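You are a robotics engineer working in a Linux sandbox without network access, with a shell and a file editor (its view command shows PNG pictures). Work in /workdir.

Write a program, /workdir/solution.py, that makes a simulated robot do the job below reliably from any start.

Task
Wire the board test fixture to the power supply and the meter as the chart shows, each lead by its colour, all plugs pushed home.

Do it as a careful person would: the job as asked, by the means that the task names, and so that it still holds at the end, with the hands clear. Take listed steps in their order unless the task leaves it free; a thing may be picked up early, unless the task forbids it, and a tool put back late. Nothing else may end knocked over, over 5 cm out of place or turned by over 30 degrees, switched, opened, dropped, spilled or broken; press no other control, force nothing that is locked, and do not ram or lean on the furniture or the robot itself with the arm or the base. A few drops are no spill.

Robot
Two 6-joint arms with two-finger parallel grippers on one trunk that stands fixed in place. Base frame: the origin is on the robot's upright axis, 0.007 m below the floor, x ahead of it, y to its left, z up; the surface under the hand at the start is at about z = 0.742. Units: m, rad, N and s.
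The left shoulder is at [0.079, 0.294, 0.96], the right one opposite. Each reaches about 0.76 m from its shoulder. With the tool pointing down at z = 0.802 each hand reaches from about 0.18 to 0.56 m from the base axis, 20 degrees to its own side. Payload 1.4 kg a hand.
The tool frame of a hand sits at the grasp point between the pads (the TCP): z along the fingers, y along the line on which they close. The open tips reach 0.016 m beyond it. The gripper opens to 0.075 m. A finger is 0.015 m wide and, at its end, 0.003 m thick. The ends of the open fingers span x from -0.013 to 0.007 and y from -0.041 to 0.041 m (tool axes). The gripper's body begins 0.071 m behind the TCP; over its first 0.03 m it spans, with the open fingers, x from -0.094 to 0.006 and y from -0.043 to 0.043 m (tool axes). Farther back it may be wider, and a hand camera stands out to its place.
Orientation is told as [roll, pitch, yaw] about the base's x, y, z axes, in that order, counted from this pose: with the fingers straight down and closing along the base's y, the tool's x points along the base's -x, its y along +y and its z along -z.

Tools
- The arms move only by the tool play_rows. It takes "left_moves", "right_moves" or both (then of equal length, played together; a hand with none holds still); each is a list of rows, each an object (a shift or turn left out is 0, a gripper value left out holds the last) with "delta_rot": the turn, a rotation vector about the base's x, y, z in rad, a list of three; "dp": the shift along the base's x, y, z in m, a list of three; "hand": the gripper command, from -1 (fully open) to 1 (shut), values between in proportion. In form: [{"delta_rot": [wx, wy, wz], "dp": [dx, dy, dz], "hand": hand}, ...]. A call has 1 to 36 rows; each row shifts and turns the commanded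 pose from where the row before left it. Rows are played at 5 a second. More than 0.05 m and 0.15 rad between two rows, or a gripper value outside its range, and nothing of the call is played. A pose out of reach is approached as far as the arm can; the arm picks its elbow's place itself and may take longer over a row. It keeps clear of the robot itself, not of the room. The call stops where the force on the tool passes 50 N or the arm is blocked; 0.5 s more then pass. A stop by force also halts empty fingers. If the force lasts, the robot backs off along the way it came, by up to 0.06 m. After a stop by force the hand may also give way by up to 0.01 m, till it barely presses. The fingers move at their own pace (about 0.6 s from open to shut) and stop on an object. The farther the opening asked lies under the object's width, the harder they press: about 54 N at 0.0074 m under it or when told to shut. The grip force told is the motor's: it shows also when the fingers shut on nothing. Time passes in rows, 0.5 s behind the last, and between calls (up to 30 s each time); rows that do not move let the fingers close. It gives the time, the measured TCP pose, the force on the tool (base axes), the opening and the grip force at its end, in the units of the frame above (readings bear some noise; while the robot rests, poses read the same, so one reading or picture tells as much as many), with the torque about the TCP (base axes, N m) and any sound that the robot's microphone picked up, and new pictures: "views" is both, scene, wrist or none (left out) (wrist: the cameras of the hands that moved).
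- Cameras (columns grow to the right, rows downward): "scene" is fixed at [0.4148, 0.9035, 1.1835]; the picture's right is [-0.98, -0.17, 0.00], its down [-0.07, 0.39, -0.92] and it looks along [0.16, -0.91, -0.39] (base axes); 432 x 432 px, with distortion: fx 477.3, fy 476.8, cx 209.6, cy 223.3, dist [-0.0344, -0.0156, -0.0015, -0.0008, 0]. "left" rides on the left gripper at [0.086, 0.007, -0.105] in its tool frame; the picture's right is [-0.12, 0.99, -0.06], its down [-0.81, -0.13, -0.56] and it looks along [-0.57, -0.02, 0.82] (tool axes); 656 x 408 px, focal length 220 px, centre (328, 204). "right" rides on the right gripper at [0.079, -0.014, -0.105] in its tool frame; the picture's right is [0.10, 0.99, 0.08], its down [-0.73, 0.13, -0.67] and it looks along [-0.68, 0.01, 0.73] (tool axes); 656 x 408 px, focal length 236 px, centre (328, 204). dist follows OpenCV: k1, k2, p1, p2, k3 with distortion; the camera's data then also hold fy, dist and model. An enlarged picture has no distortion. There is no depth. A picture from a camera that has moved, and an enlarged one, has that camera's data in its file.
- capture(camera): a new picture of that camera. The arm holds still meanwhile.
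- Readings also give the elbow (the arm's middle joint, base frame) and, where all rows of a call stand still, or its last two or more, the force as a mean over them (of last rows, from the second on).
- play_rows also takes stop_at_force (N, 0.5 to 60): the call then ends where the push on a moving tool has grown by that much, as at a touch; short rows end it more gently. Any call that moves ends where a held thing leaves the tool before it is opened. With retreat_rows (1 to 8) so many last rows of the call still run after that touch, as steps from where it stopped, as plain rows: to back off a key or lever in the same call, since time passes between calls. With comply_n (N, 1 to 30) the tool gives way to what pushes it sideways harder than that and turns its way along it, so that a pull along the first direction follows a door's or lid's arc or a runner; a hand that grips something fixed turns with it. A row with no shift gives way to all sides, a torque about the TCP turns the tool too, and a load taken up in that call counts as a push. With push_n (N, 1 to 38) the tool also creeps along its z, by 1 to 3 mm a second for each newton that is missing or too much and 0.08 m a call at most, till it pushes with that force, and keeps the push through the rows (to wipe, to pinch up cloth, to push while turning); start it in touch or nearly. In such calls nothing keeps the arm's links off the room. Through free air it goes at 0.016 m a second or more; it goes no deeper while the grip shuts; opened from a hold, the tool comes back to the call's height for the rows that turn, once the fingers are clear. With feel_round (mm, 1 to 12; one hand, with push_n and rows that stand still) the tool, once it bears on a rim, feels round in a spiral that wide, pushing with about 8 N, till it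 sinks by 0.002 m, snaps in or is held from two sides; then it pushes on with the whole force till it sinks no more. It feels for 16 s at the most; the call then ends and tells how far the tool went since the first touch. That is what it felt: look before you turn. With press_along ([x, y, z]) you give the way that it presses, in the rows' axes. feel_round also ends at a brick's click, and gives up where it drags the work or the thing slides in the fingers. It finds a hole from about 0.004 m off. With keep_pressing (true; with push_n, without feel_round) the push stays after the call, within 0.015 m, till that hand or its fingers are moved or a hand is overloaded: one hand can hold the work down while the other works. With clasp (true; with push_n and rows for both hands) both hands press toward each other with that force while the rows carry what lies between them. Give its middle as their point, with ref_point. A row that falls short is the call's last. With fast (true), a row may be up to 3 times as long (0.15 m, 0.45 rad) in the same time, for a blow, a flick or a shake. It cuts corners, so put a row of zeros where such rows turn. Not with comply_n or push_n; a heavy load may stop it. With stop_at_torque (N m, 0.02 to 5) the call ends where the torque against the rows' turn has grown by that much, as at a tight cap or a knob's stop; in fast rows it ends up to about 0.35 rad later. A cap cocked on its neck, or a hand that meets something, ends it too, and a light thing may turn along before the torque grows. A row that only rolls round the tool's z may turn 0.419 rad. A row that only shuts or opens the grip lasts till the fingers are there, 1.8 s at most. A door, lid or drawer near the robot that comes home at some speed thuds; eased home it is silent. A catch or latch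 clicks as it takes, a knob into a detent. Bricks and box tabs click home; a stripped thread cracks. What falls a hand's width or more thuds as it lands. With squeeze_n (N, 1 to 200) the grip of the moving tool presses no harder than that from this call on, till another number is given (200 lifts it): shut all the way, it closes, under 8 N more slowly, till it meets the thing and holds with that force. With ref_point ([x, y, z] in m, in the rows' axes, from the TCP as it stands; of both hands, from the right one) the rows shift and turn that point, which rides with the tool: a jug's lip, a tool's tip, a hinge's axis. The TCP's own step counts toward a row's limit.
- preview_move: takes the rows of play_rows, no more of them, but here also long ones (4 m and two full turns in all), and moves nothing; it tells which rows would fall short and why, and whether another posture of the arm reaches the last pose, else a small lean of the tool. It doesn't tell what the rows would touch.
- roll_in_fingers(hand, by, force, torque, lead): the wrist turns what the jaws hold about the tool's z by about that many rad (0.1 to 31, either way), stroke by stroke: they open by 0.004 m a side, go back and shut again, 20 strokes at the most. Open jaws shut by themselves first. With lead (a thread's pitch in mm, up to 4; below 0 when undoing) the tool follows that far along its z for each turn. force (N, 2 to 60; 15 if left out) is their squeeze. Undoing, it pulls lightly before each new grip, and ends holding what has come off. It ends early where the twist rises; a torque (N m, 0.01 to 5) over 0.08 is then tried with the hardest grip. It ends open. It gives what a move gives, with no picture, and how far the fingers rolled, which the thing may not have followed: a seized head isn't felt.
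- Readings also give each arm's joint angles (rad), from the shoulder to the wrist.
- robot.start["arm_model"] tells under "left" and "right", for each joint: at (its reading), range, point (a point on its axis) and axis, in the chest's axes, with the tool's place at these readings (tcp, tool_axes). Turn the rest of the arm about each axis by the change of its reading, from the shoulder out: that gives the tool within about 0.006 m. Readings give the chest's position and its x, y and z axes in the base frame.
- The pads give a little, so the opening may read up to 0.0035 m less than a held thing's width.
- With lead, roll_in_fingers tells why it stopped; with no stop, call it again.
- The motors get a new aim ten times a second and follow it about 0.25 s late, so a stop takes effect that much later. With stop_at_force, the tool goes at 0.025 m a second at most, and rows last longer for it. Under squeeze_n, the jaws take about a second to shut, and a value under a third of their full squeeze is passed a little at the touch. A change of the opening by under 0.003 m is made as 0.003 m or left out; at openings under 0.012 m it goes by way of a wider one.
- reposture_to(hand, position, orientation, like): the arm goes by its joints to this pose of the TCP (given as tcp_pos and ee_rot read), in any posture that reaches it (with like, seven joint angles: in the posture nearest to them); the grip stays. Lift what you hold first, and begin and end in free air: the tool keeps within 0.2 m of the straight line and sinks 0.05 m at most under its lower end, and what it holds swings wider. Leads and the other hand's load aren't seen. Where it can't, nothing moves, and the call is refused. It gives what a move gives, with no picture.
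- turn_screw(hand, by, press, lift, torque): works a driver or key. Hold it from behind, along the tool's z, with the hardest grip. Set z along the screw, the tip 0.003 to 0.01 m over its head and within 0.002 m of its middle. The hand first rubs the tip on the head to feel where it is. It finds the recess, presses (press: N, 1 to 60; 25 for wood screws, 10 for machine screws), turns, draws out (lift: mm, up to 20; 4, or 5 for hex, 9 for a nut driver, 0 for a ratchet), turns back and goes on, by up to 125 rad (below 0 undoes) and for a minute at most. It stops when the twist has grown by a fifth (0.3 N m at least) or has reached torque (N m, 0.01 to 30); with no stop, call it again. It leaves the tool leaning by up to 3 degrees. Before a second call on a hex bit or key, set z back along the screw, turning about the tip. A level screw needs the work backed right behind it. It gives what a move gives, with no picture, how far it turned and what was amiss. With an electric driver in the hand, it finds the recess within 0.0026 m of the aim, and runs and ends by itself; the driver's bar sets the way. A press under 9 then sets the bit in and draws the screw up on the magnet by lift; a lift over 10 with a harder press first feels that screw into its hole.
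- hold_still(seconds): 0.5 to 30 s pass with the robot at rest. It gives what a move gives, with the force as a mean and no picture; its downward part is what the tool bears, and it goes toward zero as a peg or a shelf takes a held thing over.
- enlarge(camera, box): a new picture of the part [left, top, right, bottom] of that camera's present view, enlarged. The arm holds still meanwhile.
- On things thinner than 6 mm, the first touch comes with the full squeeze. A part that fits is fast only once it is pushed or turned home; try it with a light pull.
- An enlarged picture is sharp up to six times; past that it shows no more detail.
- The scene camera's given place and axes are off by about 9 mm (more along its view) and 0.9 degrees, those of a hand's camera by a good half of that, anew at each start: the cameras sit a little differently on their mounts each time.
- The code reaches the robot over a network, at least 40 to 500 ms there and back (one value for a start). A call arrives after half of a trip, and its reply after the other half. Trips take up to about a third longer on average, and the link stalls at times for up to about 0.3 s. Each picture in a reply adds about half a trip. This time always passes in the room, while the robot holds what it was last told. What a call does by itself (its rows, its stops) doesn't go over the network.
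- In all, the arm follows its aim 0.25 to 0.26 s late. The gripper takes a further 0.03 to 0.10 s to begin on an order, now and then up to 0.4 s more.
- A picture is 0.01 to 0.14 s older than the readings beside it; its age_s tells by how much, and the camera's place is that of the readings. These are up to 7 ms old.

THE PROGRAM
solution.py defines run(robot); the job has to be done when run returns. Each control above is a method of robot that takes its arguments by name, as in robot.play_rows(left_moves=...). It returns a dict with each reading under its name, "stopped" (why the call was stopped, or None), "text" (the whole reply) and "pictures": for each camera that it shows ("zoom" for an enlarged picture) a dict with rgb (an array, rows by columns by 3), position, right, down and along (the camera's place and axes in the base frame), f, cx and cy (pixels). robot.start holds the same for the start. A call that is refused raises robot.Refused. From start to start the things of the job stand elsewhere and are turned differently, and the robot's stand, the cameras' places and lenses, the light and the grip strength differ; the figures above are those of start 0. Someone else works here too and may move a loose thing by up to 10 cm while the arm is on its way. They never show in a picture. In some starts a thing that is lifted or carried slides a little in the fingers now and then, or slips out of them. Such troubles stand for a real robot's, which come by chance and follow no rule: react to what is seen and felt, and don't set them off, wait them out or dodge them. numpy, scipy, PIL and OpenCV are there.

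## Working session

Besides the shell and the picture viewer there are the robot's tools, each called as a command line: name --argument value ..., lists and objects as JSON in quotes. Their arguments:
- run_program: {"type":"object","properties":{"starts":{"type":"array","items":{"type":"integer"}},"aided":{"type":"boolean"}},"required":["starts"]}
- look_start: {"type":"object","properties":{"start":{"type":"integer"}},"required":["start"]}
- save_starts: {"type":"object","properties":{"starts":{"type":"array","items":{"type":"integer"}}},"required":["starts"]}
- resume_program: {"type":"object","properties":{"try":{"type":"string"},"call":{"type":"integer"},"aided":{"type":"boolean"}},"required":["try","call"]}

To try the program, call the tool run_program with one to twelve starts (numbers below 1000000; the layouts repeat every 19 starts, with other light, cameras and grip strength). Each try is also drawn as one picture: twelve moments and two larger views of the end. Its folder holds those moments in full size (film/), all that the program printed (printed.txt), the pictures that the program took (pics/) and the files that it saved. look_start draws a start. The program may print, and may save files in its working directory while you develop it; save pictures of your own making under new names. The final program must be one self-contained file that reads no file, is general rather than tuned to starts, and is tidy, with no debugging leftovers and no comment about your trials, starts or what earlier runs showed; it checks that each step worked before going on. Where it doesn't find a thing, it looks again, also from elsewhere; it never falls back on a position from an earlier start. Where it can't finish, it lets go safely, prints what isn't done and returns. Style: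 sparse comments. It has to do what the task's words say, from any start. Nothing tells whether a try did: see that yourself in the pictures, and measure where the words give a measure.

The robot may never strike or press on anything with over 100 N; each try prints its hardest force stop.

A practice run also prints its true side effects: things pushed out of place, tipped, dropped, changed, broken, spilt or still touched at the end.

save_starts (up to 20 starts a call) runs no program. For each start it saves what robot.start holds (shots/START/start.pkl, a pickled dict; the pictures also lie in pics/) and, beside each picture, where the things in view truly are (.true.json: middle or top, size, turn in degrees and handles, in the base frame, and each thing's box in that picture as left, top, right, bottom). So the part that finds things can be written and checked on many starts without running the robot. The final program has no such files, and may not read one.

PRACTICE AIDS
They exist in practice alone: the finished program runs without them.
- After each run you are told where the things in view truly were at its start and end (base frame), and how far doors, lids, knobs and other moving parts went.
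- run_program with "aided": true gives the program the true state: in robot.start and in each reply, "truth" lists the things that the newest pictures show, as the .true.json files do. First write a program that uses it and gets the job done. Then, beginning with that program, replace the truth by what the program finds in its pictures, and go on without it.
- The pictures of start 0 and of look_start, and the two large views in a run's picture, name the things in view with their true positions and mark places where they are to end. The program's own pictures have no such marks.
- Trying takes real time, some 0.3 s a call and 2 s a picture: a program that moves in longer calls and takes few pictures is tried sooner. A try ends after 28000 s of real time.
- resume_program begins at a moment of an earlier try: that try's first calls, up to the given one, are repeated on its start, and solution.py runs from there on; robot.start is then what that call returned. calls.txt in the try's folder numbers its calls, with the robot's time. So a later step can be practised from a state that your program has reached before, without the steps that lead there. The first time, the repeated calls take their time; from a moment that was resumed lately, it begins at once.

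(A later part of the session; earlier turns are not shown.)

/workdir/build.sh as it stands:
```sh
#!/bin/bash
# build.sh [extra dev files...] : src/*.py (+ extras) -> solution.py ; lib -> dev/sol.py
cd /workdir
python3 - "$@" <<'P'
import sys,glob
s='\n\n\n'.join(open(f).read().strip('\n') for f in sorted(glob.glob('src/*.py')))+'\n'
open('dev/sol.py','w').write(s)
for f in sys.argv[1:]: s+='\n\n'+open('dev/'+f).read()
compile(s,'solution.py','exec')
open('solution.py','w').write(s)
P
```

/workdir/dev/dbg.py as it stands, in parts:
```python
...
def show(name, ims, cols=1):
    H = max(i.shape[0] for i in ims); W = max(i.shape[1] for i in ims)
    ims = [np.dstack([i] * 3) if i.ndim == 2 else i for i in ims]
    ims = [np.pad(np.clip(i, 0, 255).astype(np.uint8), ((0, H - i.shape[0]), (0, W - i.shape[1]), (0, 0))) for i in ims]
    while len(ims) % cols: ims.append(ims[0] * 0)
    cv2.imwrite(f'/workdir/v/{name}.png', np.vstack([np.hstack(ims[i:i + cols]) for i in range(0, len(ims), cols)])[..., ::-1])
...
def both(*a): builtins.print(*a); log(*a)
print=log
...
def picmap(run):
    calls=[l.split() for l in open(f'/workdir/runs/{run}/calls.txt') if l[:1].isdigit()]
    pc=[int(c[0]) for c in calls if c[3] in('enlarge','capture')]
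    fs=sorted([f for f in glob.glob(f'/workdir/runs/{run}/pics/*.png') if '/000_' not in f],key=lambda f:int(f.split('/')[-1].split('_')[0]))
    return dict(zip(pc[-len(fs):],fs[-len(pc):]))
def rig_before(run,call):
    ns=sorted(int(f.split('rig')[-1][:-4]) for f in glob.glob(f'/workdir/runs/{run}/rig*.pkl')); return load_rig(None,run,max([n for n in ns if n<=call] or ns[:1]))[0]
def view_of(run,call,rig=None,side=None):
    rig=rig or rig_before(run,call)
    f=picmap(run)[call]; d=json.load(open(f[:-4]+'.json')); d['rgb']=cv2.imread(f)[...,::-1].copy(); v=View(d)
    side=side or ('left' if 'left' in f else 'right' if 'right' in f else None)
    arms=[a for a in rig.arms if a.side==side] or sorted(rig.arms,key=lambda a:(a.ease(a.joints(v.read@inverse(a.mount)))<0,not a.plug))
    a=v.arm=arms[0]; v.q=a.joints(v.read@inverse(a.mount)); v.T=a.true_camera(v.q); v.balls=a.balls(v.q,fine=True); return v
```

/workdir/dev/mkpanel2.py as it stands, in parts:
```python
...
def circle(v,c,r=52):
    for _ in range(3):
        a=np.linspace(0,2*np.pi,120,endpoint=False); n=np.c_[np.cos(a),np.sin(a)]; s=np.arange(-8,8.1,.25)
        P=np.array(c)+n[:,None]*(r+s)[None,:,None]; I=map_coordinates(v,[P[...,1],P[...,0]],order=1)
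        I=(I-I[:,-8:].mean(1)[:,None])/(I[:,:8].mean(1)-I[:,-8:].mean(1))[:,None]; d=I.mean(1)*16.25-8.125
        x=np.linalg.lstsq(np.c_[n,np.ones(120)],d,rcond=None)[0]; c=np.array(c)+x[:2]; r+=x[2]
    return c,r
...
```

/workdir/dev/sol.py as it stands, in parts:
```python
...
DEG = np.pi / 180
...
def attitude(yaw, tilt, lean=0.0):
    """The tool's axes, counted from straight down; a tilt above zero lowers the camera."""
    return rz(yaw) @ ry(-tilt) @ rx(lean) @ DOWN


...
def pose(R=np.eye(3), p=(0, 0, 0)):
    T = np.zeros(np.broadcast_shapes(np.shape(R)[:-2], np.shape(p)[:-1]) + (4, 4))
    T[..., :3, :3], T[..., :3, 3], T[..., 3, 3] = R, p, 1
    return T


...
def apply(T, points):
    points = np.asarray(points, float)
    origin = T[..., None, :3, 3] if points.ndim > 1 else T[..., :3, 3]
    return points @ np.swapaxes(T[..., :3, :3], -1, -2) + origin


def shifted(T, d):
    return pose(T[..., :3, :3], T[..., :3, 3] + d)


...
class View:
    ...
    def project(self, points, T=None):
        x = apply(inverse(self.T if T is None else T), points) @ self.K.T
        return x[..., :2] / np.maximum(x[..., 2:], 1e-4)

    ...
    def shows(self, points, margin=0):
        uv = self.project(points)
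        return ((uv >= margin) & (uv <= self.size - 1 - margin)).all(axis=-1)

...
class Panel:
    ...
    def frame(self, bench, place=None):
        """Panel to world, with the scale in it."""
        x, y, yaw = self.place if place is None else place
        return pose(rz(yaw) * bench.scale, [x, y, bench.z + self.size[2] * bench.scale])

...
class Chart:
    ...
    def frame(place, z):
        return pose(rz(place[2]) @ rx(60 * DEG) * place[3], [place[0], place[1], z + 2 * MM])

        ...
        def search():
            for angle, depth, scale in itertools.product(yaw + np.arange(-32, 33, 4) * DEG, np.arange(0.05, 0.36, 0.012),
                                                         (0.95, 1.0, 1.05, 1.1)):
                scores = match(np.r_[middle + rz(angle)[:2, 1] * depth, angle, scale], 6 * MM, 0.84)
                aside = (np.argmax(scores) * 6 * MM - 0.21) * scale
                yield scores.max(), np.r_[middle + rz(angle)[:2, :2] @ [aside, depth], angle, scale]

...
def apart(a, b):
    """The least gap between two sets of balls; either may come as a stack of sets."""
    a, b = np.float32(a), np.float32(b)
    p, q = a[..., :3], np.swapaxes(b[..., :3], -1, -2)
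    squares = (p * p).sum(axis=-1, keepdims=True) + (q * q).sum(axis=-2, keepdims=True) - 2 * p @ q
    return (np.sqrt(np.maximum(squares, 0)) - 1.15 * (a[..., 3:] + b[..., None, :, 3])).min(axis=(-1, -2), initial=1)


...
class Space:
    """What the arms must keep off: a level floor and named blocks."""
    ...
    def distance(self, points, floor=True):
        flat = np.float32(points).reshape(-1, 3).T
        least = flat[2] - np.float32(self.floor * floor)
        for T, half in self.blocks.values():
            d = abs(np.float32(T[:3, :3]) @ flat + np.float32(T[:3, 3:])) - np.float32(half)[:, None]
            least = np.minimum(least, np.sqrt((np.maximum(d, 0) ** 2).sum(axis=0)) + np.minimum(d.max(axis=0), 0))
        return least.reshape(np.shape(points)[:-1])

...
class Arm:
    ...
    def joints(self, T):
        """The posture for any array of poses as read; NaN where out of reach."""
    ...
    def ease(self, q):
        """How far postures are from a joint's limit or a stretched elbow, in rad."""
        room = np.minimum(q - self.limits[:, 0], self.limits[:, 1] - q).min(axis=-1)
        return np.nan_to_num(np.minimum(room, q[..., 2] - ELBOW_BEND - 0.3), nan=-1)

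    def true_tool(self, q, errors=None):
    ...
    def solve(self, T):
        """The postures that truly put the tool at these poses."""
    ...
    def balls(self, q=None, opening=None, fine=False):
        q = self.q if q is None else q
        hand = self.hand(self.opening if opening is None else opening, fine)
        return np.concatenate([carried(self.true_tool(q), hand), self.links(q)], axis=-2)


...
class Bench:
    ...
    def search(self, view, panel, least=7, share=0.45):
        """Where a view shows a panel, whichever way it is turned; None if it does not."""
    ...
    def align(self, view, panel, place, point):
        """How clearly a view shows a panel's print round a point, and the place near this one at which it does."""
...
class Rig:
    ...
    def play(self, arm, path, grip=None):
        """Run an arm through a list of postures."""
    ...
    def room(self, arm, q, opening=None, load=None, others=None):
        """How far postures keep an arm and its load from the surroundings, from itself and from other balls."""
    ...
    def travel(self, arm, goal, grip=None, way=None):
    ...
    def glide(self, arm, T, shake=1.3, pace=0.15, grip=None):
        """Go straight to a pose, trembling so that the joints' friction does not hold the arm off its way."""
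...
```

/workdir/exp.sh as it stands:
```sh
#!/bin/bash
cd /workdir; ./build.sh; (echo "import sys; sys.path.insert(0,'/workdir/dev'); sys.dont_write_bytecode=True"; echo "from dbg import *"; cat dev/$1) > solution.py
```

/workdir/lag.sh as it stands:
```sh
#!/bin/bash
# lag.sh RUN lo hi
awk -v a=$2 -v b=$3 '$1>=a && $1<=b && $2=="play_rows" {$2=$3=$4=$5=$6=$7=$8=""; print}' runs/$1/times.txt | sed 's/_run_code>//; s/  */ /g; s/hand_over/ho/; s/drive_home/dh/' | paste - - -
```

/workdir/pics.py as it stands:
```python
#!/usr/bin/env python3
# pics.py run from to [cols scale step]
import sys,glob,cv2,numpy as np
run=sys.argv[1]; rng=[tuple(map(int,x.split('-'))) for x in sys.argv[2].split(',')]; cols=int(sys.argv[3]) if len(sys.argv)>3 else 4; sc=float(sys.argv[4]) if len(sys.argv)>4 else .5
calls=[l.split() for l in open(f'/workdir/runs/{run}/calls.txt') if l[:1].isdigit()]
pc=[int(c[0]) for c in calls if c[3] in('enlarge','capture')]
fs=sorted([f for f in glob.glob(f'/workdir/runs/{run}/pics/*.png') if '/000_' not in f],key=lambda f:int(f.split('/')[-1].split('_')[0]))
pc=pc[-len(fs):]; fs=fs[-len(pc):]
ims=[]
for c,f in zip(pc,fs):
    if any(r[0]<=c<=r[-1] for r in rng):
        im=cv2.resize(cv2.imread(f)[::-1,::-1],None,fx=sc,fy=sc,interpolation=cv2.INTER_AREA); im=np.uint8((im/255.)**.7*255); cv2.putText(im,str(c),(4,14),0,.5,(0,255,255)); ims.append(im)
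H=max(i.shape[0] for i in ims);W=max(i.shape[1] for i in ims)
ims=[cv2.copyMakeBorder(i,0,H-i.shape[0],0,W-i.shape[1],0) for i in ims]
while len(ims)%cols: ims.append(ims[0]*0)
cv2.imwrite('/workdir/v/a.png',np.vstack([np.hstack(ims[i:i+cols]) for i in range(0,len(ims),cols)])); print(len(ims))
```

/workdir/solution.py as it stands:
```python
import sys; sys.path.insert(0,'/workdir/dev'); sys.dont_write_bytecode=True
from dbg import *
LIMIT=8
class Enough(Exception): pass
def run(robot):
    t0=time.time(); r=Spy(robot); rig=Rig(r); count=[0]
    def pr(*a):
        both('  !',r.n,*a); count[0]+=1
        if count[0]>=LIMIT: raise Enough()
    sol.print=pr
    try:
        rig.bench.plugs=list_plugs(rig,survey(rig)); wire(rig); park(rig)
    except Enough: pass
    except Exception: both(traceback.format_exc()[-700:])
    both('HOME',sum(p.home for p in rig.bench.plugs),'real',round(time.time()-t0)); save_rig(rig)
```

```bash
cd /workdir; cat > dev/e13.py <<'E'
def run(robot):
    r=Spy(robot); rig=Rig(r); rig.space.floor=.8; a,o=rig.arms; rnd=np.random.default_rng(1)
    rig.travel(o,o.joints(pose(attitude(-.5,0),(.28,-.36,.98))),IDLE)
    for T in (pose(attitude(-.3,.1),(.53,.08,.88)), pose(attitude(-.6,1.2),(.6,-.08,.93))):
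        q=a.joints(T); rig.travel(a,q,IDLE); T=a.true_tool(q); both('q',q.round(2))
        for v in ((14,11,8),(20,14,8),(20,18,11),(25,14,8),(20,14,11)):
            sol.STICTION=np.array([5.5,v[0],-v[1],v[2],-5.5,8])*1e-3; E=[]; L=[]
            for d in ((1,1,1),(-1,-1,-1),(1,-1,-1),(-1,1,1),(-1,0,0),(1,0,0)):
                rig.play(a,[a.solve(shifted(T,np.array(d)*.012))]*2); rig.glide(a,T)
                E.append((a.tool-T)[:3,3]*1e3); L.append((a.joints(a.aim)-a.q)*1e3)
            both(v,'mean',np.mean(E,0).round(1),'sd',np.std(E,0).round(1),'lag',np.mean(L,0).round(0),np.std(L,0).round(1))
E
./exp.sh e13.py
```

```text
(no output)
```

run_program --starts '[38,60]' --aided true

```text
start 38: the program crashed; ended at 3 s after 1 calls; force stops 0; side effects: none; picture: runs/034_start38/film.png
truly, at the start (base frame, m): red test lead middle [0.564, 0.361, 0.746]; red plug middle [0.451, 0.422, 0.748], turned 47.0 degrees; red plug middle [0.47, 0.461, 0.747], turned 56.0 degrees; black test lead middle [0.557, 0.378, 0.745]; black plug middle [0.448, 0.303, 0.747], turned 111.0 degrees; black plug middle [0.43, 0.343, 0.747], turned 114.0 degrees; white test lead middle [0.592, -0.203, 0.759]; white plug middle [0.505, -0.281, 0.746], turned 145.0 degrees; white plug middle [0.495, -0.268, 0.748], turned 144.0 degrees; yellow test lead middle [0.566, -0.322, 0.745]; yellow plug middle [0.497, -0.434, 0.747], turned 130.0 degrees; yellow plug middle [0.473, -0.411, 0.747], turned 153.0 degrees; bench meter middle [0.517, -0.15, 0.765], turned -102.0 degrees; board test fixture middle [0.526, 0.024, 0.761], turned -93.0 degrees; bench power supply middle [0.573, 0.218, 0.769], turned -86.0 degrees
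truly, at the end (base frame, m): red test lead middle [0.564, 0.361, 0.746]; red plug middle [0.451, 0.422, 0.748], turned 47.0 degrees; red plug middle [0.47, 0.461, 0.747], turned 56.0 degrees; black test lead middle [0.557, 0.378, 0.745]; black plug middle [0.448, 0.303, 0.747], turned 111.0 degrees; black plug middle [0.43, 0.343, 0.747], turned 114.0 degrees; white test lead middle [0.592, -0.203, 0.759]; white plug middle [0.505, -0.281, 0.746], turned 145.0 degrees; white plug middle [0.495, -0.268, 0.748], turned 144.0 degrees; yellow test lead middle [0.566, -0.322, 0.745]; yellow plug middle [0.497, -0.434, 0.747], turned 130.0 degrees; yellow plug middle [0.473, -0.411, 0.747], turned 153.0 degrees; board test fixture middle [0.526, 0.024, 0.761], turned -93.0 degrees; bench power supply middle [0.573, 0.218, 0.769], turned -86.0 degrees; bench meter middle [0.517, -0.15, 0.765], turned -102.0 degrees
Traceback (most recent call last):
  File "solution.py", line 7, in run
    q=a.joints(T); rig.travel(a,q,IDLE); T=a.true_tool(q); both('q',q.round(2))
                   ~~~~~~~~~~^^^^^^^^^^
  File "/workdir/dev/sol.py", line 1300, in travel
    raise Trouble(f"no clear way for the {arm.side} arm")
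sol.Trouble: no clear way for the left arm

start 60: the program crashed; ended at 2 s after 1 calls; force stops 0; side effects: none; picture: runs/034_start60/film.png
truly, at the start (base frame, m): red test lead middle [0.5, 0.349, 0.743]; red plug middle [0.377, 0.301, 0.746], turned 69.0 degrees; red plug middle [0.393, 0.342, 0.746], turned 69.0 degrees; black test lead middle [0.684, 0.317, 0.743]; black plug middle [0.529, 0.28, 0.746], turned 88.0 degrees; black plug middle [0.589, 0.342, 0.746], turned 104.0 degrees; white test lead middle [0.464, -0.246, 0.765]; white plug middle [0.371, -0.329, 0.745], turned 119.0 degrees; white plug middle [0.351, -0.29, 0.744], turned 119.0 degrees; yellow test lead middle [0.568, -0.318, 0.743]; yellow plug middle [0.498, -0.437, 0.746], turned 157.0 degrees; yellow plug middle [0.442, -0.36, 0.746], turned 126.0 degrees; bench meter middle [0.537, -0.18, 0.763], turned -83.0 degrees; bench power supply middle [0.543, 0.182, 0.767], turned -88.0 degrees; board test fixture middle [0.513, -0.011, 0.759], turned -97.0 degrees
truly, at the end (base frame, m): red test lead middle [0.5, 0.349, 0.743]; red plug middle [0.377, 0.301, 0.746], turned 69.0 degrees; red plug middle [0.393, 0.342, 0.746], turned 69.0 degrees; black test lead middle [0.684, 0.317, 0.743]; black plug middle [0.529, 0.28, 0.746], turned 88.0 degrees; black plug middle [0.589, 0.342, 0.746], turned 104.0 degrees; white test lead middle [0.464, -0.246, 0.765]; white plug middle [0.371, -0.329, 0.745], turned 119.0 degrees; white plug middle [0.351, -0.29, 0.744], turned 119.0 degrees; yellow test lead middle [0.568, -0.318, 0.743]; yellow plug middle [0.498, -0.437, 0.746], turned 157.0 degrees; yellow plug middle [0.442, -0.36, 0.746], turned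 126.0 degrees; bench power supply middle [0.543, 0.182, 0.767], turned -88.0 degrees; board test fixture middle [0.513, -0.011, 0.759], turned -97.0 degrees; bench meter middle [0.537, -0.18, 0.763], turned -83.0 degrees
Traceback (most recent call last):
  File "solution.py", line 7, in run
    q=a.joints(T); rig.travel(a,q,IDLE); T=a.true_tool(q); both('q',q.round(2))
                   ~~~~~~~~~~^^^^^^^^^^
  File "/workdir/dev/sol.py", line 1300, in travel
    raise Trouble(f"no clear way for the {arm.side} arm")
sol.Trouble: no clear way for the left arm
```

```bash
cd /workdir/dev; python3 -c "
from dbg import *
rig=rig_before('033_start38',50); a=rig.arms[0]
for T in (pose(attitude(-.3,-.2),(.49,.1,.88)), pose(attitude(-.6,-1.2),(.58,-.1,.93)),pose(attitude(-.3,.4),(.49,.1,.88)), pose(attitude(-.6,1.2),(.58,-.1,.93))): print(a.joints(T), T[:3,2])
"
```

```text
[0.4167    nan    nan    nan 1.5477 0.1144] [-0.1898  0.0587 -0.9801]
[0.6442    nan    nan    nan 1.5296 0.016 ] [-0.7692  0.5263 -0.3624]
[0.4426 0.6295 1.4007 0.7151 1.6262 0.1315] [ 0.372  -0.1151 -0.9211]
[ 0.6707  0.8068  1.3459 -0.2102  1.6366  0.0256] [ 0.7692 -0.5263 -0.3624]
```

```bash
cd /workdir; sed -i 's/for T in (pose.*/for q in np.array([(.44,.9,.95,1.0,1.6,.13),(.67,1.0,.95,-.1,1.6,0)]):/; s/q=a.joints(T); rig.travel(a,q,IDLE)/rig.travel(a,q,IDLE)/; s/both(.q.,q.round(2))/both(T[:3,3],a.chain(q)[0][2])/' dev/e13.py; cd dev;  python3 -c "
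from dbg import *
rig=rig_before('033_start38',50); a=rig.arms[0]
for q in np.array([(.44,.9,.95,1.0,1.6,.13),(.67,1.0,.95,-.1,1.6,0)]): print(a.true_tool(q)[:3,3],rig.room(a,q))
"; cd ..; ./exp.sh e13.py
```

```text
[0.5299 0.0733 0.8716] 0.020853799402713778
[ 0.6217 -0.1445  0.9683] 0.017265190005302432
```

run_program --starts '[38,60]' --aided true

```text
start 38: the program ran to its end; ended at 259 s after 123 calls; force stops 0; side effects: none; picture: runs/035_start38/film.png
truly, at the start (base frame, m): red test lead middle [0.564, 0.361, 0.746]; red plug middle [0.451, 0.422, 0.748], turned 47.0 degrees; red plug middle [0.47, 0.461, 0.747], turned 56.0 degrees; black test lead middle [0.557, 0.378, 0.745]; black plug middle [0.448, 0.303, 0.747], turned 111.0 degrees; black plug middle [0.43, 0.343, 0.747], turned 114.0 degrees; white test lead middle [0.592, -0.203, 0.759]; white plug middle [0.505, -0.281, 0.746], turned 145.0 degrees; white plug middle [0.495, -0.268, 0.748], turned 144.0 degrees; yellow test lead middle [0.566, -0.322, 0.745]; yellow plug middle [0.497, -0.434, 0.747], turned 130.0 degrees; yellow plug middle [0.473, -0.411, 0.747], turned 153.0 degrees; bench meter middle [0.517, -0.15, 0.765], turned -102.0 degrees; board test fixture middle [0.526, 0.024, 0.761], turned -93.0 degrees; bench power supply middle [0.573, 0.218, 0.769], turned -86.0 degrees
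truly, at the end (base frame, m): red test lead middle [0.564, 0.361, 0.746]; red plug middle [0.451, 0.422, 0.748], turned 47.0 degrees; red plug middle [0.47, 0.461, 0.747], turned 56.0 degrees; black test lead middle [0.557, 0.378, 0.745]; black plug middle [0.448, 0.303, 0.747], turned 111.0 degrees; black plug middle [0.43, 0.343, 0.747], turned 114.0 degrees; white test lead middle [0.592, -0.203, 0.759]; white plug middle [0.505, -0.281, 0.746], turned 145.0 degrees; white plug middle [0.495, -0.268, 0.748], turned 144.0 degrees; yellow test lead middle [0.566, -0.322, 0.745]; yellow plug middle [0.497, -0.434, 0.747], turned 130.0 degrees; yellow plug middle [0.473, -0.411, 0.747], turned 153.0 degrees; bench meter middle [0.517, -0.15, 0.765], turned -102.0 degrees; board test fixture middle [0.526, 0.024, 0.761], turned -93.0 degrees; wiring chart middle [0.82, 0.001, 0.883], turned -104.0 degrees; bench power supply middle [0.573, 0.218, 0.769], turned -86.0 degrees
[0.5179 0.0877 0.8677] [0.4933 0.096  1.1143]
(14, 11, 8) mean [-1.7  0.6 -3.1] sd [0.3 1.1 3.5] lag [-1. -4. -4. -1. -1.  2.] [ 2.2 10.   8.3  5.8  1.8  2.4]
(20, 14, 8) mean [-0.   0.2 -2.5] sd [1.2 0.8 2.7] lag [ 0. -8.  5. -2.  0.  1.] [1.5 4.5 9.8 6.9 0.9 1.7]
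(20, 18, 11) mean [-1.1  0.6 -2.3] sd [0.5 0.7 2. ] lag [ 0. -2. -6.  1. -0.  0.] [1.9 7.  9.3 7.3 2.1 2.6]
(25, 14, 8) mean [-0.   0.9 -0.9] sd [0.8 1.  1.7] lag [ 2. -2.  0. -1.  0.  1.] [2.3 3.3 6.2 4.7 0.8 1.3]
(20, 14, 11) mean [-0.6  0.6 -0.5] sd [0.3 0.9 1.8] lag [ 0. -2.  3. -5. -1. -2.] [1.6 4.6 5.2 3.4 1.8 1.9]
[ 0.6234 -0.134   0.9445] [ 0.4456 -0.0055  1.0677]
(14, 11, 8) mean [-0.2  0.5 -1.6] sd [0.9 0.7 4.9] lag [ 1. -0. -3.  1.  0. -2.] [1.3 9.3 7.3 3.4 1.6 0.5]
(20, 14, 8) mean [-0.1 -0.  -3.5] sd [1.2 1.1 1.5] lag [ 1. -6.  3. -4.  4. -0.] [2.7 5.2 7.9 4.3 3.8 1.7]
(20, 18, 11) mean [-0.1  0.5 -3.9] sd [0.7 1.2 1.9] lag [ 1. -4. -2.  0.  3.  0.] [ 1.3  5.5 10.2  4.5  2.1  1.6]
(25, 14, 8) mean [ 0.7 -0.  -3.8] sd [1.1 1.3 1.5] lag [  2. -10.  10.  -7.   6.  -0.] [ 2.5  6.7 10.5  5.3  2.8  1.5]
(20, 14, 11) mean [-0.3 -0.6 -4.9] sd [1.6 1.2 0.8] lag [  1. -10.   6.  -7.   6.  -1.] [3.1 3.4 6.3 5.7 2.5 2.1]

start 60: the program ran to its end; ended at 234 s after 123 calls; force stops 0; side effects: none; picture: runs/035_start60/film.png
truly, at the start (base frame, m): red test lead middle [0.5, 0.349, 0.743]; red plug middle [0.377, 0.301, 0.746], turned 69.0 degrees; red plug middle [0.393, 0.342, 0.746], turned 69.0 degrees; black test lead middle [0.684, 0.317, 0.743]; black plug middle [0.529, 0.28, 0.746], turned 88.0 degrees; black plug middle [0.589, 0.342, 0.746], turned 104.0 degrees; white test lead middle [0.464, -0.246, 0.765]; white plug middle [0.371, -0.329, 0.745], turned 119.0 degrees; white plug middle [0.351, -0.29, 0.744], turned 119.0 degrees; yellow test lead middle [0.568, -0.318, 0.743]; yellow plug middle [0.498, -0.437, 0.746], turned 157.0 degrees; yellow plug middle [0.442, -0.36, 0.746], turned 126.0 degrees; bench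 meter middle [0.537, -0.18, 0.763], turned -83.0 degrees; bench power supply middle [0.543, 0.182, 0.767], turned -88.0 degrees; board test fixture middle [0.513, -0.011, 0.759], turned -97.0 degrees
truly, at the end (base frame, m): red test lead middle [0.5, 0.349, 0.743]; red plug middle [0.377, 0.301, 0.746], turned 69.0 degrees; red plug middle [0.393, 0.342, 0.746], turned 69.0 degrees; black test lead middle [0.684, 0.317, 0.743]; black plug middle [0.529, 0.28, 0.746], turned 88.0 degrees; black plug middle [0.589, 0.342, 0.746], turned 104.0 degrees; white test lead middle [0.464, -0.246, 0.765]; white plug middle [0.371, -0.329, 0.745], turned 119.0 degrees; white plug middle [0.351, -0.29, 0.744], turned 119.0 degrees; yellow test lead middle [0.568, -0.318, 0.743]; yellow plug middle [0.498, -0.437, 0.746], turned 157.0 degrees; yellow plug middle [0.442, -0.36, 0.746], turned 126.0 degrees; bench meter middle [0.537, -0.18, 0.763], turned -83.0 degrees; wiring chart middle [0.742, 0.052, 0.87], turned -89.0 degrees; board test fixture middle [0.513, -0.011, 0.759], turned -97.0 degrees; bench power supply middle [0.543, 0.182, 0.767], turned -88.0 degrees
[0.5179 0.0877 0.8677] [0.4933 0.096  1.1143]
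(14, 11, 8) mean [-1.3  1.  -3. ] sd [0.6 0.4 3.5] lag [ 1. -4. -5. -1. -0. -1.] [1.3 6.1 4.2 4.1 0.8 0.4]
(20, 14, 8) mean [ 0.4  0.8 -1.2] sd [0.9 0.9 2.6] lag [ 2. -6.  6. -4.  1.  0.] [1.6 4.9 8.2 4.9 0.7 1.8]
(20, 18, 11) mean [-0.4  0.8 -0.8] sd [1.1 0.7 2.7] lag [ 1.  1. -4.  1.  0. -2.] [1.4 3.7 7.1 4.9 1.4 1.8]
(25, 14, 8) mean [-0.3  2.1 -0.9] sd [0.9 0.8 3.3] lag [ 4.  2. -8.  2.  0. -1.] [1.4 5.2 6.7 5.4 1.2 1.3]
(20, 14, 11) mean [-0.   1.2 -1.1] sd [1.1 1.4 3.1] lag [ 2. -4.  3. -4. -1. -2.] [2.5 2.1 9.  6.1 0.8 2.7]
[ 0.6234 -0.134   0.9445] [ 0.4456 -0.0055  1.0677]
(14, 11, 8) mean [ 0.2  0.7 -2.6] sd [0.7 1.2 4.6] lag [ 1. -3. -0. -2. -0. -2.] [ 2.   6.5 10.1  6.6  2.1  0.9]
(20, 14, 8) mean [ 0.2  0.3 -3.7] sd [0.8 0.6 2.2] lag [ 1. -7.  5. -6. -0. -4.] [1.7 3.3 3.3 4.7 2.7 1.4]
(20, 18, 11) mean [-0.   1.  -3.9] sd [0.9 0.5 2.8] lag [ 2. -4. -1. -3.  6. -1.] [1.2 4.7 7.5 4.9 1.7 1.4]
(25, 14, 8) mean [ 0.4  0.4 -1.6] sd [0.6 1.2 2. ] lag [ 2. -5.  7. -8.  4. -1.] [1.9 1.2 5.9 7.  3.3 0.6]
(20, 14, 11) mean [-0.2 -0.9 -5. ] sd [0.6 1.2 1.6] lag [  0. -11.   9.  -6.   5.  -2.] [1.6 5.8 8.8 5.9 1.5 0.7]
```

```bash
cd /workdir; ./lag.sh 033_start38 46 68;  ./lag.sh 033_start38 152 193; ./pics.py 033_start38 46-58,152-192,693-699,775-777 8 0.25
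```

```text
46 overlook>face>travel r 2 [ 4 13 13 -15 8 8]	49 recognise>face>travel r 10 [ -4 -13 1 -2 -10 -6]	51 grasp>travel r 8 [ 4 13 -5 0 5 9]
52 grasp>glide r 13 [ 3 0 0 -1 -1 3]	54 grasp>glide r 10 [-1 6 6 -6 1 0]	56 grasp>settle>glide r 6 [ 1 5 5 -2 5 0]
57 grasp>settle>glide r 6 [ 1 6 10 -5 5 0]	58 grasp>settle>glide r 6 [ 1 14 4 3 3 0]	59 grasp>settle>glide r 6 [ 0 15 11 -3 2 0]
60 grasp>settle>glide r 6 [ 1 15 11 1 3 -1]	61 grasp>settle>glide r 6 [ 0 17 7 5 3 0]	62 grasp>settle>glide r 6 [-2 19 5 8 2 0]
63 grasp>settle>glide r 6 [ 0 19 4 10 1 1]	64 grasp>glide r 6 [-1 11 -5 4 -3 2]	65 grasp>grip r 3 [-1 11 -5 4 -2 2]
66 withdraw>glide r* 8 [ 0 -18 -5 1 2 -2]	68 ho>travel r* 7 [ 4 -15 1 9 -8 -11]	
152 ho>glide l 8 [ -8 -9 -17 9 -5 -5]	154 lay_down>make_way>travel l 13 [-4 4 8 -1 9 -6]	155 let_go>lay_down>travel r* 20 [ 0 15 -9 9 8 6]
156 let_go>lay_down>glide r* 13 [ -1 6 -11 8 4 2]	157 let_go>grip r 3 [ -2 7 -11 8 4 1]	158 overlook>face>travel r 7 [ 4 -21 -6 8 11 -8]
161 recognise>face>travel r 12 [ -3 14 -12 -7 -5 -11]	163 find>travel r 12 [ 4 -13 2 4 12 7]	165 recognise>face>travel r 11 [-3 11 -1 4 -5 -7]
167 grasp>travel r 11 [ -4 22 -25 11 -2 9]	168 grasp>glide r 13 [ 0 -2 -5 5 2 0]	170 grasp>glide r 13 [ 2 0 1 -5 7 5]
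172 let_go>withdraw>glide r 9 [ 0 -5 -17 12 -1 -1]	173 overlook>face>travel r 6 [ -9 -12 -11 12 -7 1]	176 recognise>face>travel r 13 [ 4 8 9 -15 9 -10]
178 find>travel r 13 [ -1 -12 -11 9 -5 9]	180 recognise>face>travel r 18 [ 2 10 13 -18 12 -7]	182 grasp>travel r 14 [ -3 -11 2 -2 -7 11]
183 grasp>glide r 13 [ 1 3 -9 6 0 1]	185 grasp>glide r 15 [ 0 1 7 -1 5 0]	187 grasp>settle>glide r 7 [ 2 -2 0 -1 3 0]
188 grasp>settle>glide r 6 [ 1 -3 -2 2 1 0]	189 grasp>glide r 5 [-2 4 0 0 0 -2]	190 grasp>grip r 3 [-2 4 0 0 0 -2]
191 withdraw>glide r* 7 [ 1 -3 -10 4 1 4]	193 ho>travel r* 7 [-5 8 -6 7 -9 1]	
32
```

View /workdir/v/a.png

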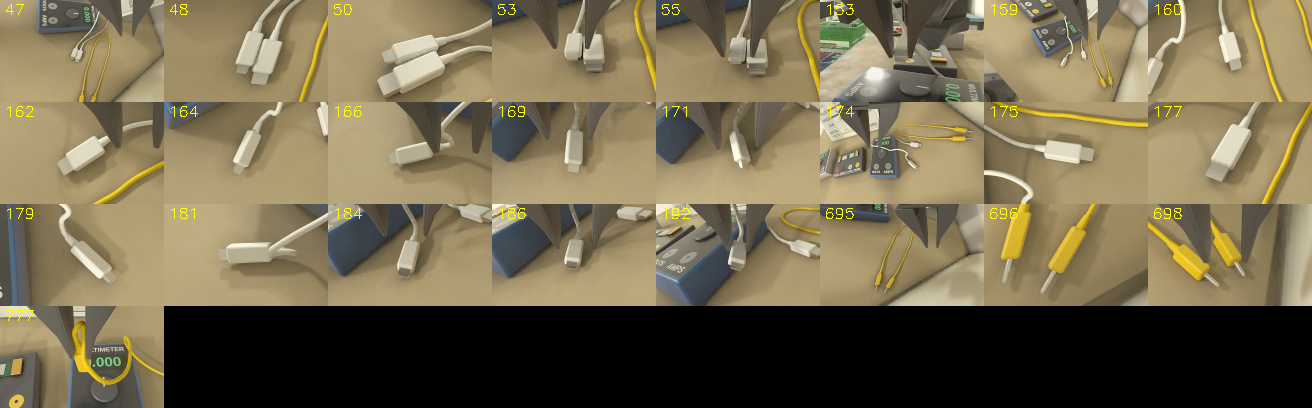

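```bash
cd /workdir/dev; cat > /tmp/a.py <<'E'
from dbg import *
run='033_start38'; rig=rig_before(run,50); b=rig.bench; p=b.panels['meter']
pm=picmap(run); ims=[]
for c in [c for c in pm if c<48 and c>38]+[159,174,695,777]:
    v=view_of(run,c,rig,'right')
    if not np.isfinite(v.q).all() or v.arm.ease(v.q)<-0.01: continue
    mid=np.mean(list(p.sockets.values()),axis=0)
    cl,pl=b.align(v,p,p.place,mid); s=b.search(v,p,4,.25); print(c,round(cl,1),((pl-p.place)*[1e3,1e3,1/DEG]).round(1), s is not None and ((s-p.place)*[1e3,1e3,1/DEG]).round(1))
E
python3 - < /tmp/a.py
```

```text
39 1.6 [-0.1  0.1  0. ] False
41 2.3 [-0.3  0.3  0. ] False
45 1.8 [-0.4 -0.9  0. ] [-1.1 -1.3  1.9]
47 1.6 [-0.6  1.4  0. ] [-0.1  1.4  1.9]
159 1.2 [-20.   -6.8   3.5] [-19.1 -11.9  -3.1]
174 1.1 [-18.7 -12.8  -1. ] [-17.8 -13.2  -3.1]
695 1.0 [-4.1 -4.4  9. ] False
777 1.1 [20.5 11.4  1. ] [-39.5  -7.9   1.9]
```

```bash
cd /workdir/dev; cat > /tmp/a.py <<'E'
from dbg import *
run='033_start38'; rig=rig_before(run,50); b=rig.bench; p=b.panels['meter']
pm=picmap(run); P=[p.place+d for d in ([0,0,0],[-.018,-.013,-.054],[-.0395,-.008,.02])]
for c in [c for c in pm if 60<c<372 or 690<c<778]:
  for side in ('right','left'):
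    v=view_of(run,c,rig,side)
    if not np.isfinite(v.q).all() or v.arm.ease(v.q)<-0.01: continue
    mid=p.sockets['VOLTS']
    if not v.shows(apply(p.frame(b,P[1]),mid),-10): continue
    cl,pl=max([b.align(v,p,x,mid) for x in P],key=lambda m:m[0])
    if cl>1.5: print(c,side,round(cl,1),((pl-p.place)*[1e3,1e3,1/DEG]).round(1))
E
python3 - < /tmp/a.py; cd ..; ./lag.sh 033_start38 205 235; ./pics.py 033_start38 67,71,79,84,92,104,129,153,196,205,209,220,224,233,246,249,270-274 6 0.33
```

```text
67 right 2.5 [0.5 3.6 0. ]
71 right 3.4 [0.5 1.2 0. ]
79 right 3.5 [-16.3 -10.   -3.1]
84 right 3.9 [-16.1 -11.4  -3.1]
92 right 3.9 [-16.3 -11.   -3.1]
96 right 3.5 [-15.6 -12.4  -3.1]
104 right 4.0 [-18.3 -14.   -2.1]
108 right 3.1 [-18.6 -13.7  -3.1]
116 right 3.1 [-18.7 -13.6  -3.1]
121 right 2.2 [-19.3 -12.7  -3.1]
129 right 2.2 [-19.4 -12.7  -3.1]
133 right 2.1 [-19.  -13.6  -3.1]
141 right 2.2 [-18.9 -13.7  -3.1]
145 right 1.9 [-18.5 -13.9  -3.1]
153 right 2.1 [-18.5 -14.   -3.1]
159 right 2.2 [-19.4 -11.7  -2.1]
174 right 2.4 [-18.1 -14.2  -3.1]
184 right 2.2 [-17.1 -11.2  -3.1]
192 right 2.3 [-17.3 -12.1  -3.1]
196 right 2.2 [-18.3 -13.5  -3.1]
213 right 1.8 [-26.8 -15.8   6.1]
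215 right 1.9 [-29.8 -21.    0.4]
224 right 2.1 [-30.9 -20.1   1.9]
239 right 2.0 [-29.5 -19.    4.6]
241 right 2.1 [-31.8 -22.5   0.4]
246 right 2.0 [-28.7 -17.5   6.1]
767 right 3.5 [-38.7  -9.2   1.1]
769 right 3.5 [-41.1 -13.   -3.1]
774 right 3.6 [-41.  -13.4  -3.1]
777 right 1.7 [-39.   -7.6   0.1]
206 ho>make_way>travel r 7 [-9 -9 13 -3 6 -3]	207 ho>travel l* 36 [ 7 5 9 -37 -38 21]	208 ho>travel l* 5 [ 6 9 4 -29 -37 15]
209 ho>glide l* 6 [ 7 -4 14 -31 -23 7]	210 ho>travel r 19 [-12 2 6 -6 -12 -16]	212 ho>glide r 18 [-3 -7 2 1 -3 -6]
214 ho>glide r 11 [ 0 6 -8 11 0 -7]	216 ho>glide r 6 [-2 3 -4 -6 -1 3]	217 ho>grip r 3 [-1 4 -3 2 -1 3]
218 ho>grip l 3 [ 8 -1 12 7 -27 14]	219 ho>glide l 8 [ -6 -16 17 -9 -1 -9]	221 ho>travel r* 3 [ 3 1 3 -3 9 8]
222 ho>glide r* 6 [ 0 4 -1 -4 -1 1]	223 ho>travel l 2 [ -5 -18 -2 -12 5 -2]	225 ho>glide l 14 [ 1 0 13 -20 0 4]
227 ho>glide l 10 [ 0 4 4 -6 -1 0]	229 ho>glide l 7 [ 0 -1 3 3 0 0]	230 ho>grip l 3 [-1 -2 -1 7 -2 0]
231 ho>grip r 3 [ 1 3 -1 -7 0 -3]	232 ho>glide r 9 [-3 13 -1 3 -4 2]	234 ho>travel l* 3 [ -7 -15 4 -5 -13 0]
235 ho>glide l* 6 [ -3 -14 2 -1 -2 0]		
18
```

View /workdir/v/a.png

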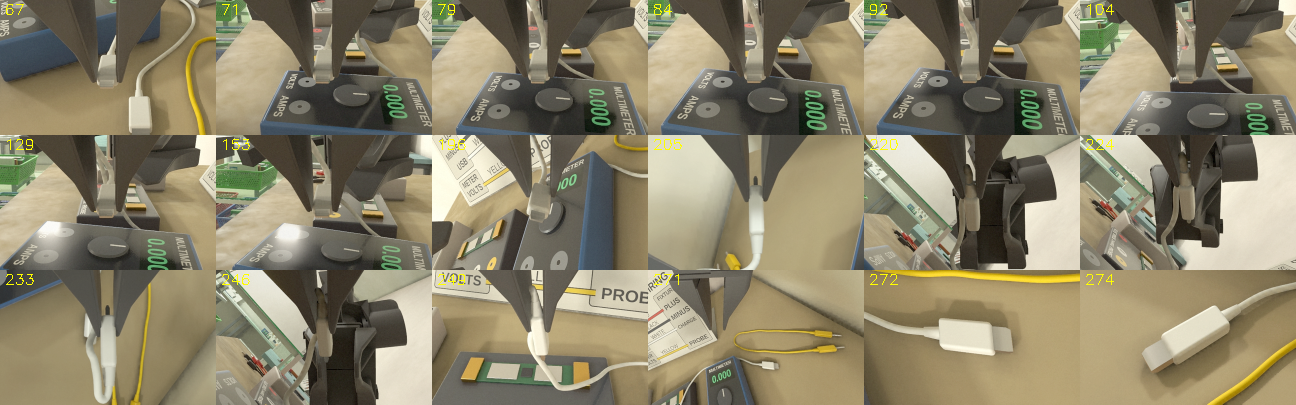

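```bash
cd /workdir/dev; cat >> dbg.py <<'E'
def closest(rig,a,q,n=3):
    B=a.balls(q,.026); out=[]
    for name,blk in rig.space.blocks.items():
        s=Space(0); s.blocks={name:blk}; d=s.distance(B[:,:3])-B[:,3]; i=np.argmin(d); out.append((round(d[i]*1e3),str(name),int(i)-len(B)*int(i>=len(B)-11),B[i].round(3).tolist()))
    return sorted(out)[:n]
E
cat > /tmp/a.py <<'E'
from dbg import *
run='033_start38'
for c in (73,75,86,88,211):
    rig=rig_before(run,c); v=view_of(run,c,rig,'left'); print(c,v.q.round(2),v.arm.true_tool(v.q)[:3,3],closest(rig,v.arm,v.q))
for c in (71,79,213):
    rig=rig_before(run,c); v=view_of(run,c,rig,'right'); print(c,v.q.round(2),v.arm.true_tool(v.q)[:3,3],closest(rig,v.arm,v.q))
print(rig.bench.chart.place)
run='033_start40'
for c in (589,591,601,613):
    rig=rig_before(run,c); v=view_of(run,c,rig,'right'); w=view_of(run,587,rig,'left'); print(c,v.q.round(2),closest(rig,v.arm,v.q), apart(v.arm.balls(v.q,.028),w.arm.balls(w.q,.01)))
E
python3 - < /tmp/a.py; cd ..; ./pics.py 033_start38 71,73,211,213 2 1
```

```text
73 [ 0.58  1.37  1.06 -0.76  0.85  1.51] [ 0.5208 -0.1818  0.8529] [(23, "('meter', 'fitting')", 20, [0.511, -0.107, 0.823, 0.016]), (25, 'meter', 20, [0.511, -0.107, 0.823, 0.016]), (32, "('shoulder', 0.3)", -11, [0.174, 0.225, 0.984, 0.045])]
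75 [ 0.62  1.37  1.04 -0.75  0.84  1.5 ] [ 0.5031 -0.2009  0.8571] [(24, "('meter', 'fitting')", 20, [0.497, -0.126, 0.826, 0.016]), (29, 'meter', 20, [0.497, -0.126, 0.826, 0.016]), (32, "('shoulder', 0.3)", -11, [0.171, 0.22, 0.983, 0.045])]
86 [ 0.6   1.37  1.1  -0.83  0.81  1.5 ] [ 0.5018 -0.1858  0.8528] [(21, "('meter', 'fitting')", 20, [0.497, -0.111, 0.821, 0.016]), (23, 'meter', 20, [0.497, -0.111, 0.821, 0.016]), (32, "('shoulder', 0.3)", -11, [0.172, 0.223, 0.984, 0.045])]
88 [ 0.62  1.36  1.13 -0.85  0.86  1.5 ] [ 0.4965 -0.1938  0.8489] [(18, "('meter', 'fitting')", 16, [0.515, -0.114, 0.82, 0.016]), (19, 'meter', 20, [0.49, -0.119, 0.817, 0.016]), (32, "('shoulder', 0.3)", -11, [0.171, 0.221, 0.985, 0.045])]
211 [0.73 1.16 1.03 0.16 0.96 1.83] [ 0.4484 -0.2256  0.8561] [(25, "('meter', 'fitting')", 39, [0.488, -0.143, 0.824, 0.011]), (26, "('shoulder', 0.3)", -11, [0.156, 0.214, 1.008, 0.045]), (31, 'meter', 8, [0.484, -0.118, 0.829, 0.016])]
71 [ 0.06  0.48  1.65  0.8   1.09 -1.28] [ 0.4883 -0.2382  0.873 ] [(36, "('shoulder', -0.3)", -11, [0.135, -0.296, 1.065, 0.045]), (83, 'side wall', 0, [0.467, -0.371, 0.932, 0.019]), (84, 'meter', 26, [0.476, -0.232, 0.857, 0.002])]
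79 [ 0.06  0.48  1.65  0.81  1.09 -1.28] [ 0.4869 -0.24    0.8725] [(36, "('shoulder', -0.3)", -11, [0.135, -0.296, 1.065, 0.045]), (81, 'side wall', 0, [0.465, -0.372, 0.933, 0.019]), (85, 'meter', 26, [0.474, -0.234, 0.857, 0.002])]
213 [-0.3   0.3   2.79 -1.05  0.35 -1.17] [ 0.4144 -0.2556  0.8725] [(39, "('shoulder', -0.3)", -11, [0.113, -0.316, 1.073, 0.045]), (46, 'side wall', -1, [0.316, -0.379, 0.999, 0.037]), (88, 'meter', 26, [0.415, -0.241, 0.858, 0.002])]
[ 0.7329  0.037  -1.8082  1.071 ]
589 [ 0.82  0.42  2.49 -0.81  1.14  1.36] [(34, "('shoulder', -0.3)", -11, [0.106, -0.25, 1.069, 0.045]), (47, 'yoke', 0, [0.154, -0.007, 0.914, 0.019]), (55, 'trunk', 0, [0.154, -0.007, 0.914, 0.019])] 0.023736812
591 [ 0.85  0.55  2.5  -1.03  1.17  1.42] [(27, 'yoke', 0, [0.152, 0.005, 0.894, 0.019]), (30, "('shoulder', -0.3)", -11, [0.114, -0.239, 1.061, 0.045]), (39, "('fixture', 'PLUS')", 5, [0.334, -0.013, 0.85, 0.016])] 0.013664405
601 [ 0.79  0.42  2.46 -0.82  1.1   1.29] [(34, "('shoulder', -0.3)", -11, [0.108, -0.252, 1.069, 0.045]), (48, 'yoke', 0, [0.17, -0.01, 0.913, 0.019]), (71, "('fixture', 'PLUS')", 9, [0.33, -0.013, 0.882, 0.016])] 0.028410148
613 [ 0.8   0.38  2.36 -0.58  1.08  1.31] [(35, "('shoulder', -0.3)", -11, [0.105, -0.254, 1.07, 0.045]), (70, 'yoke', 0, [0.174, -0.002, 0.936, 0.019]), (73, "('supply', 'USB')", 54, [0.331, 0.037, 0.88, 0.008])] 0.024388703
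4
```

View /workdir/v/a.png

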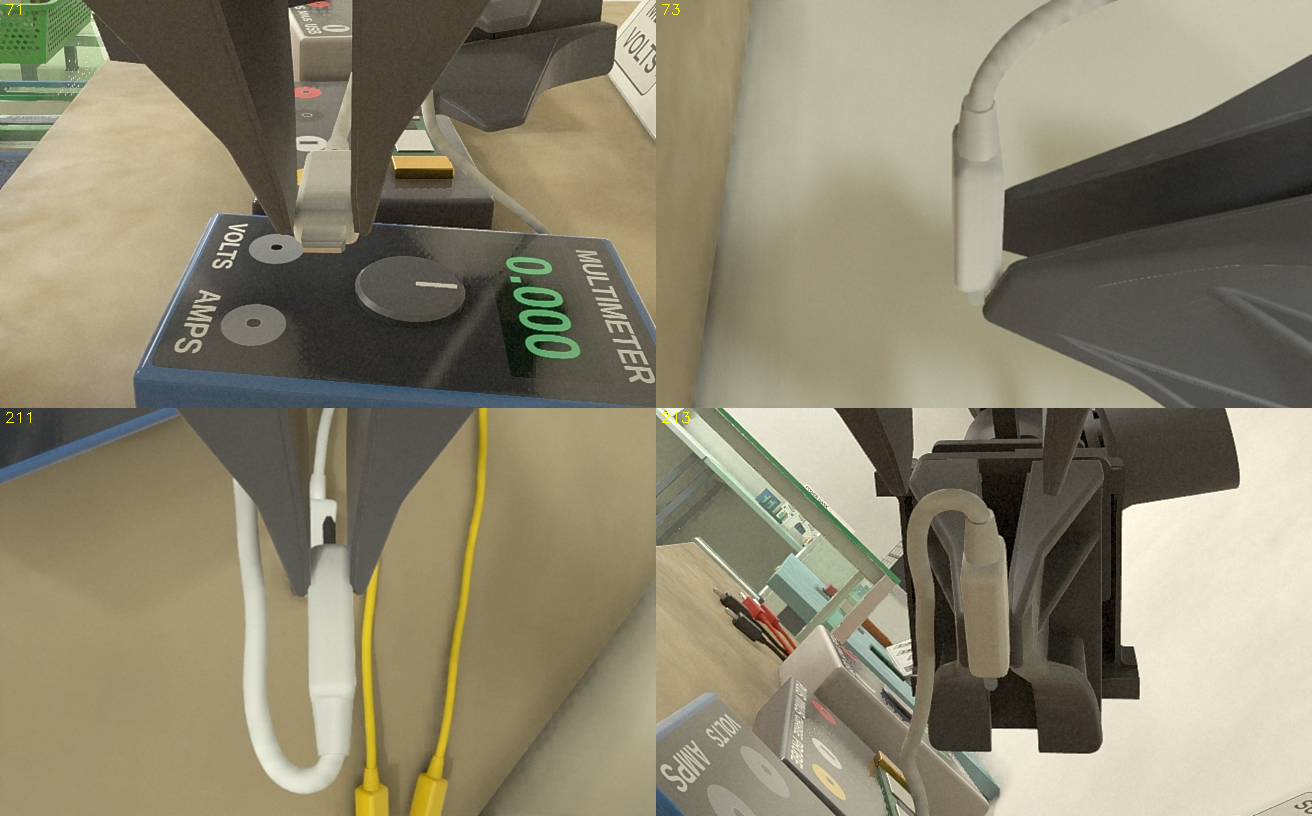

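```bash
cd /workdir/dev; cat >> dbg.py <<'E'
def draw_balls(v,B,col=(0,255,0)):
    im=v.rgb.copy()
    for b in B:
        z=(b[:3]-v.eye)@v.T[:3,2]
        if z>.03: cv2.circle(im,np.int32(v.project(b[:3])),int(b[3]*v.f/z),col,1)
    return im
E
cat > /tmp/a.py <<'E'
from dbg import *
run='033_start38'; ims=[]
rig=rig_before(run,211); l=view_of(run,211,rig,'left'); v=view_of(run,213,rig,'right'); ims.append(draw_balls(v,l.arm.balls(l.q,.007)))
v=view_of(run,220,rig,'right'); ims.append(v.rgb)
show('a',ims,2)
E
python3 - < /tmp/a.py; ls ../runs/033_start38/film
```

```text
00_0s.png
01_68s.png
02_116s.png
03_213s.png
04_327s.png
05_454s.png
06_695s.png
07_902s.png
08_1116s.png
09_1373s.png
10_1607s.png
11_1973s.png
```

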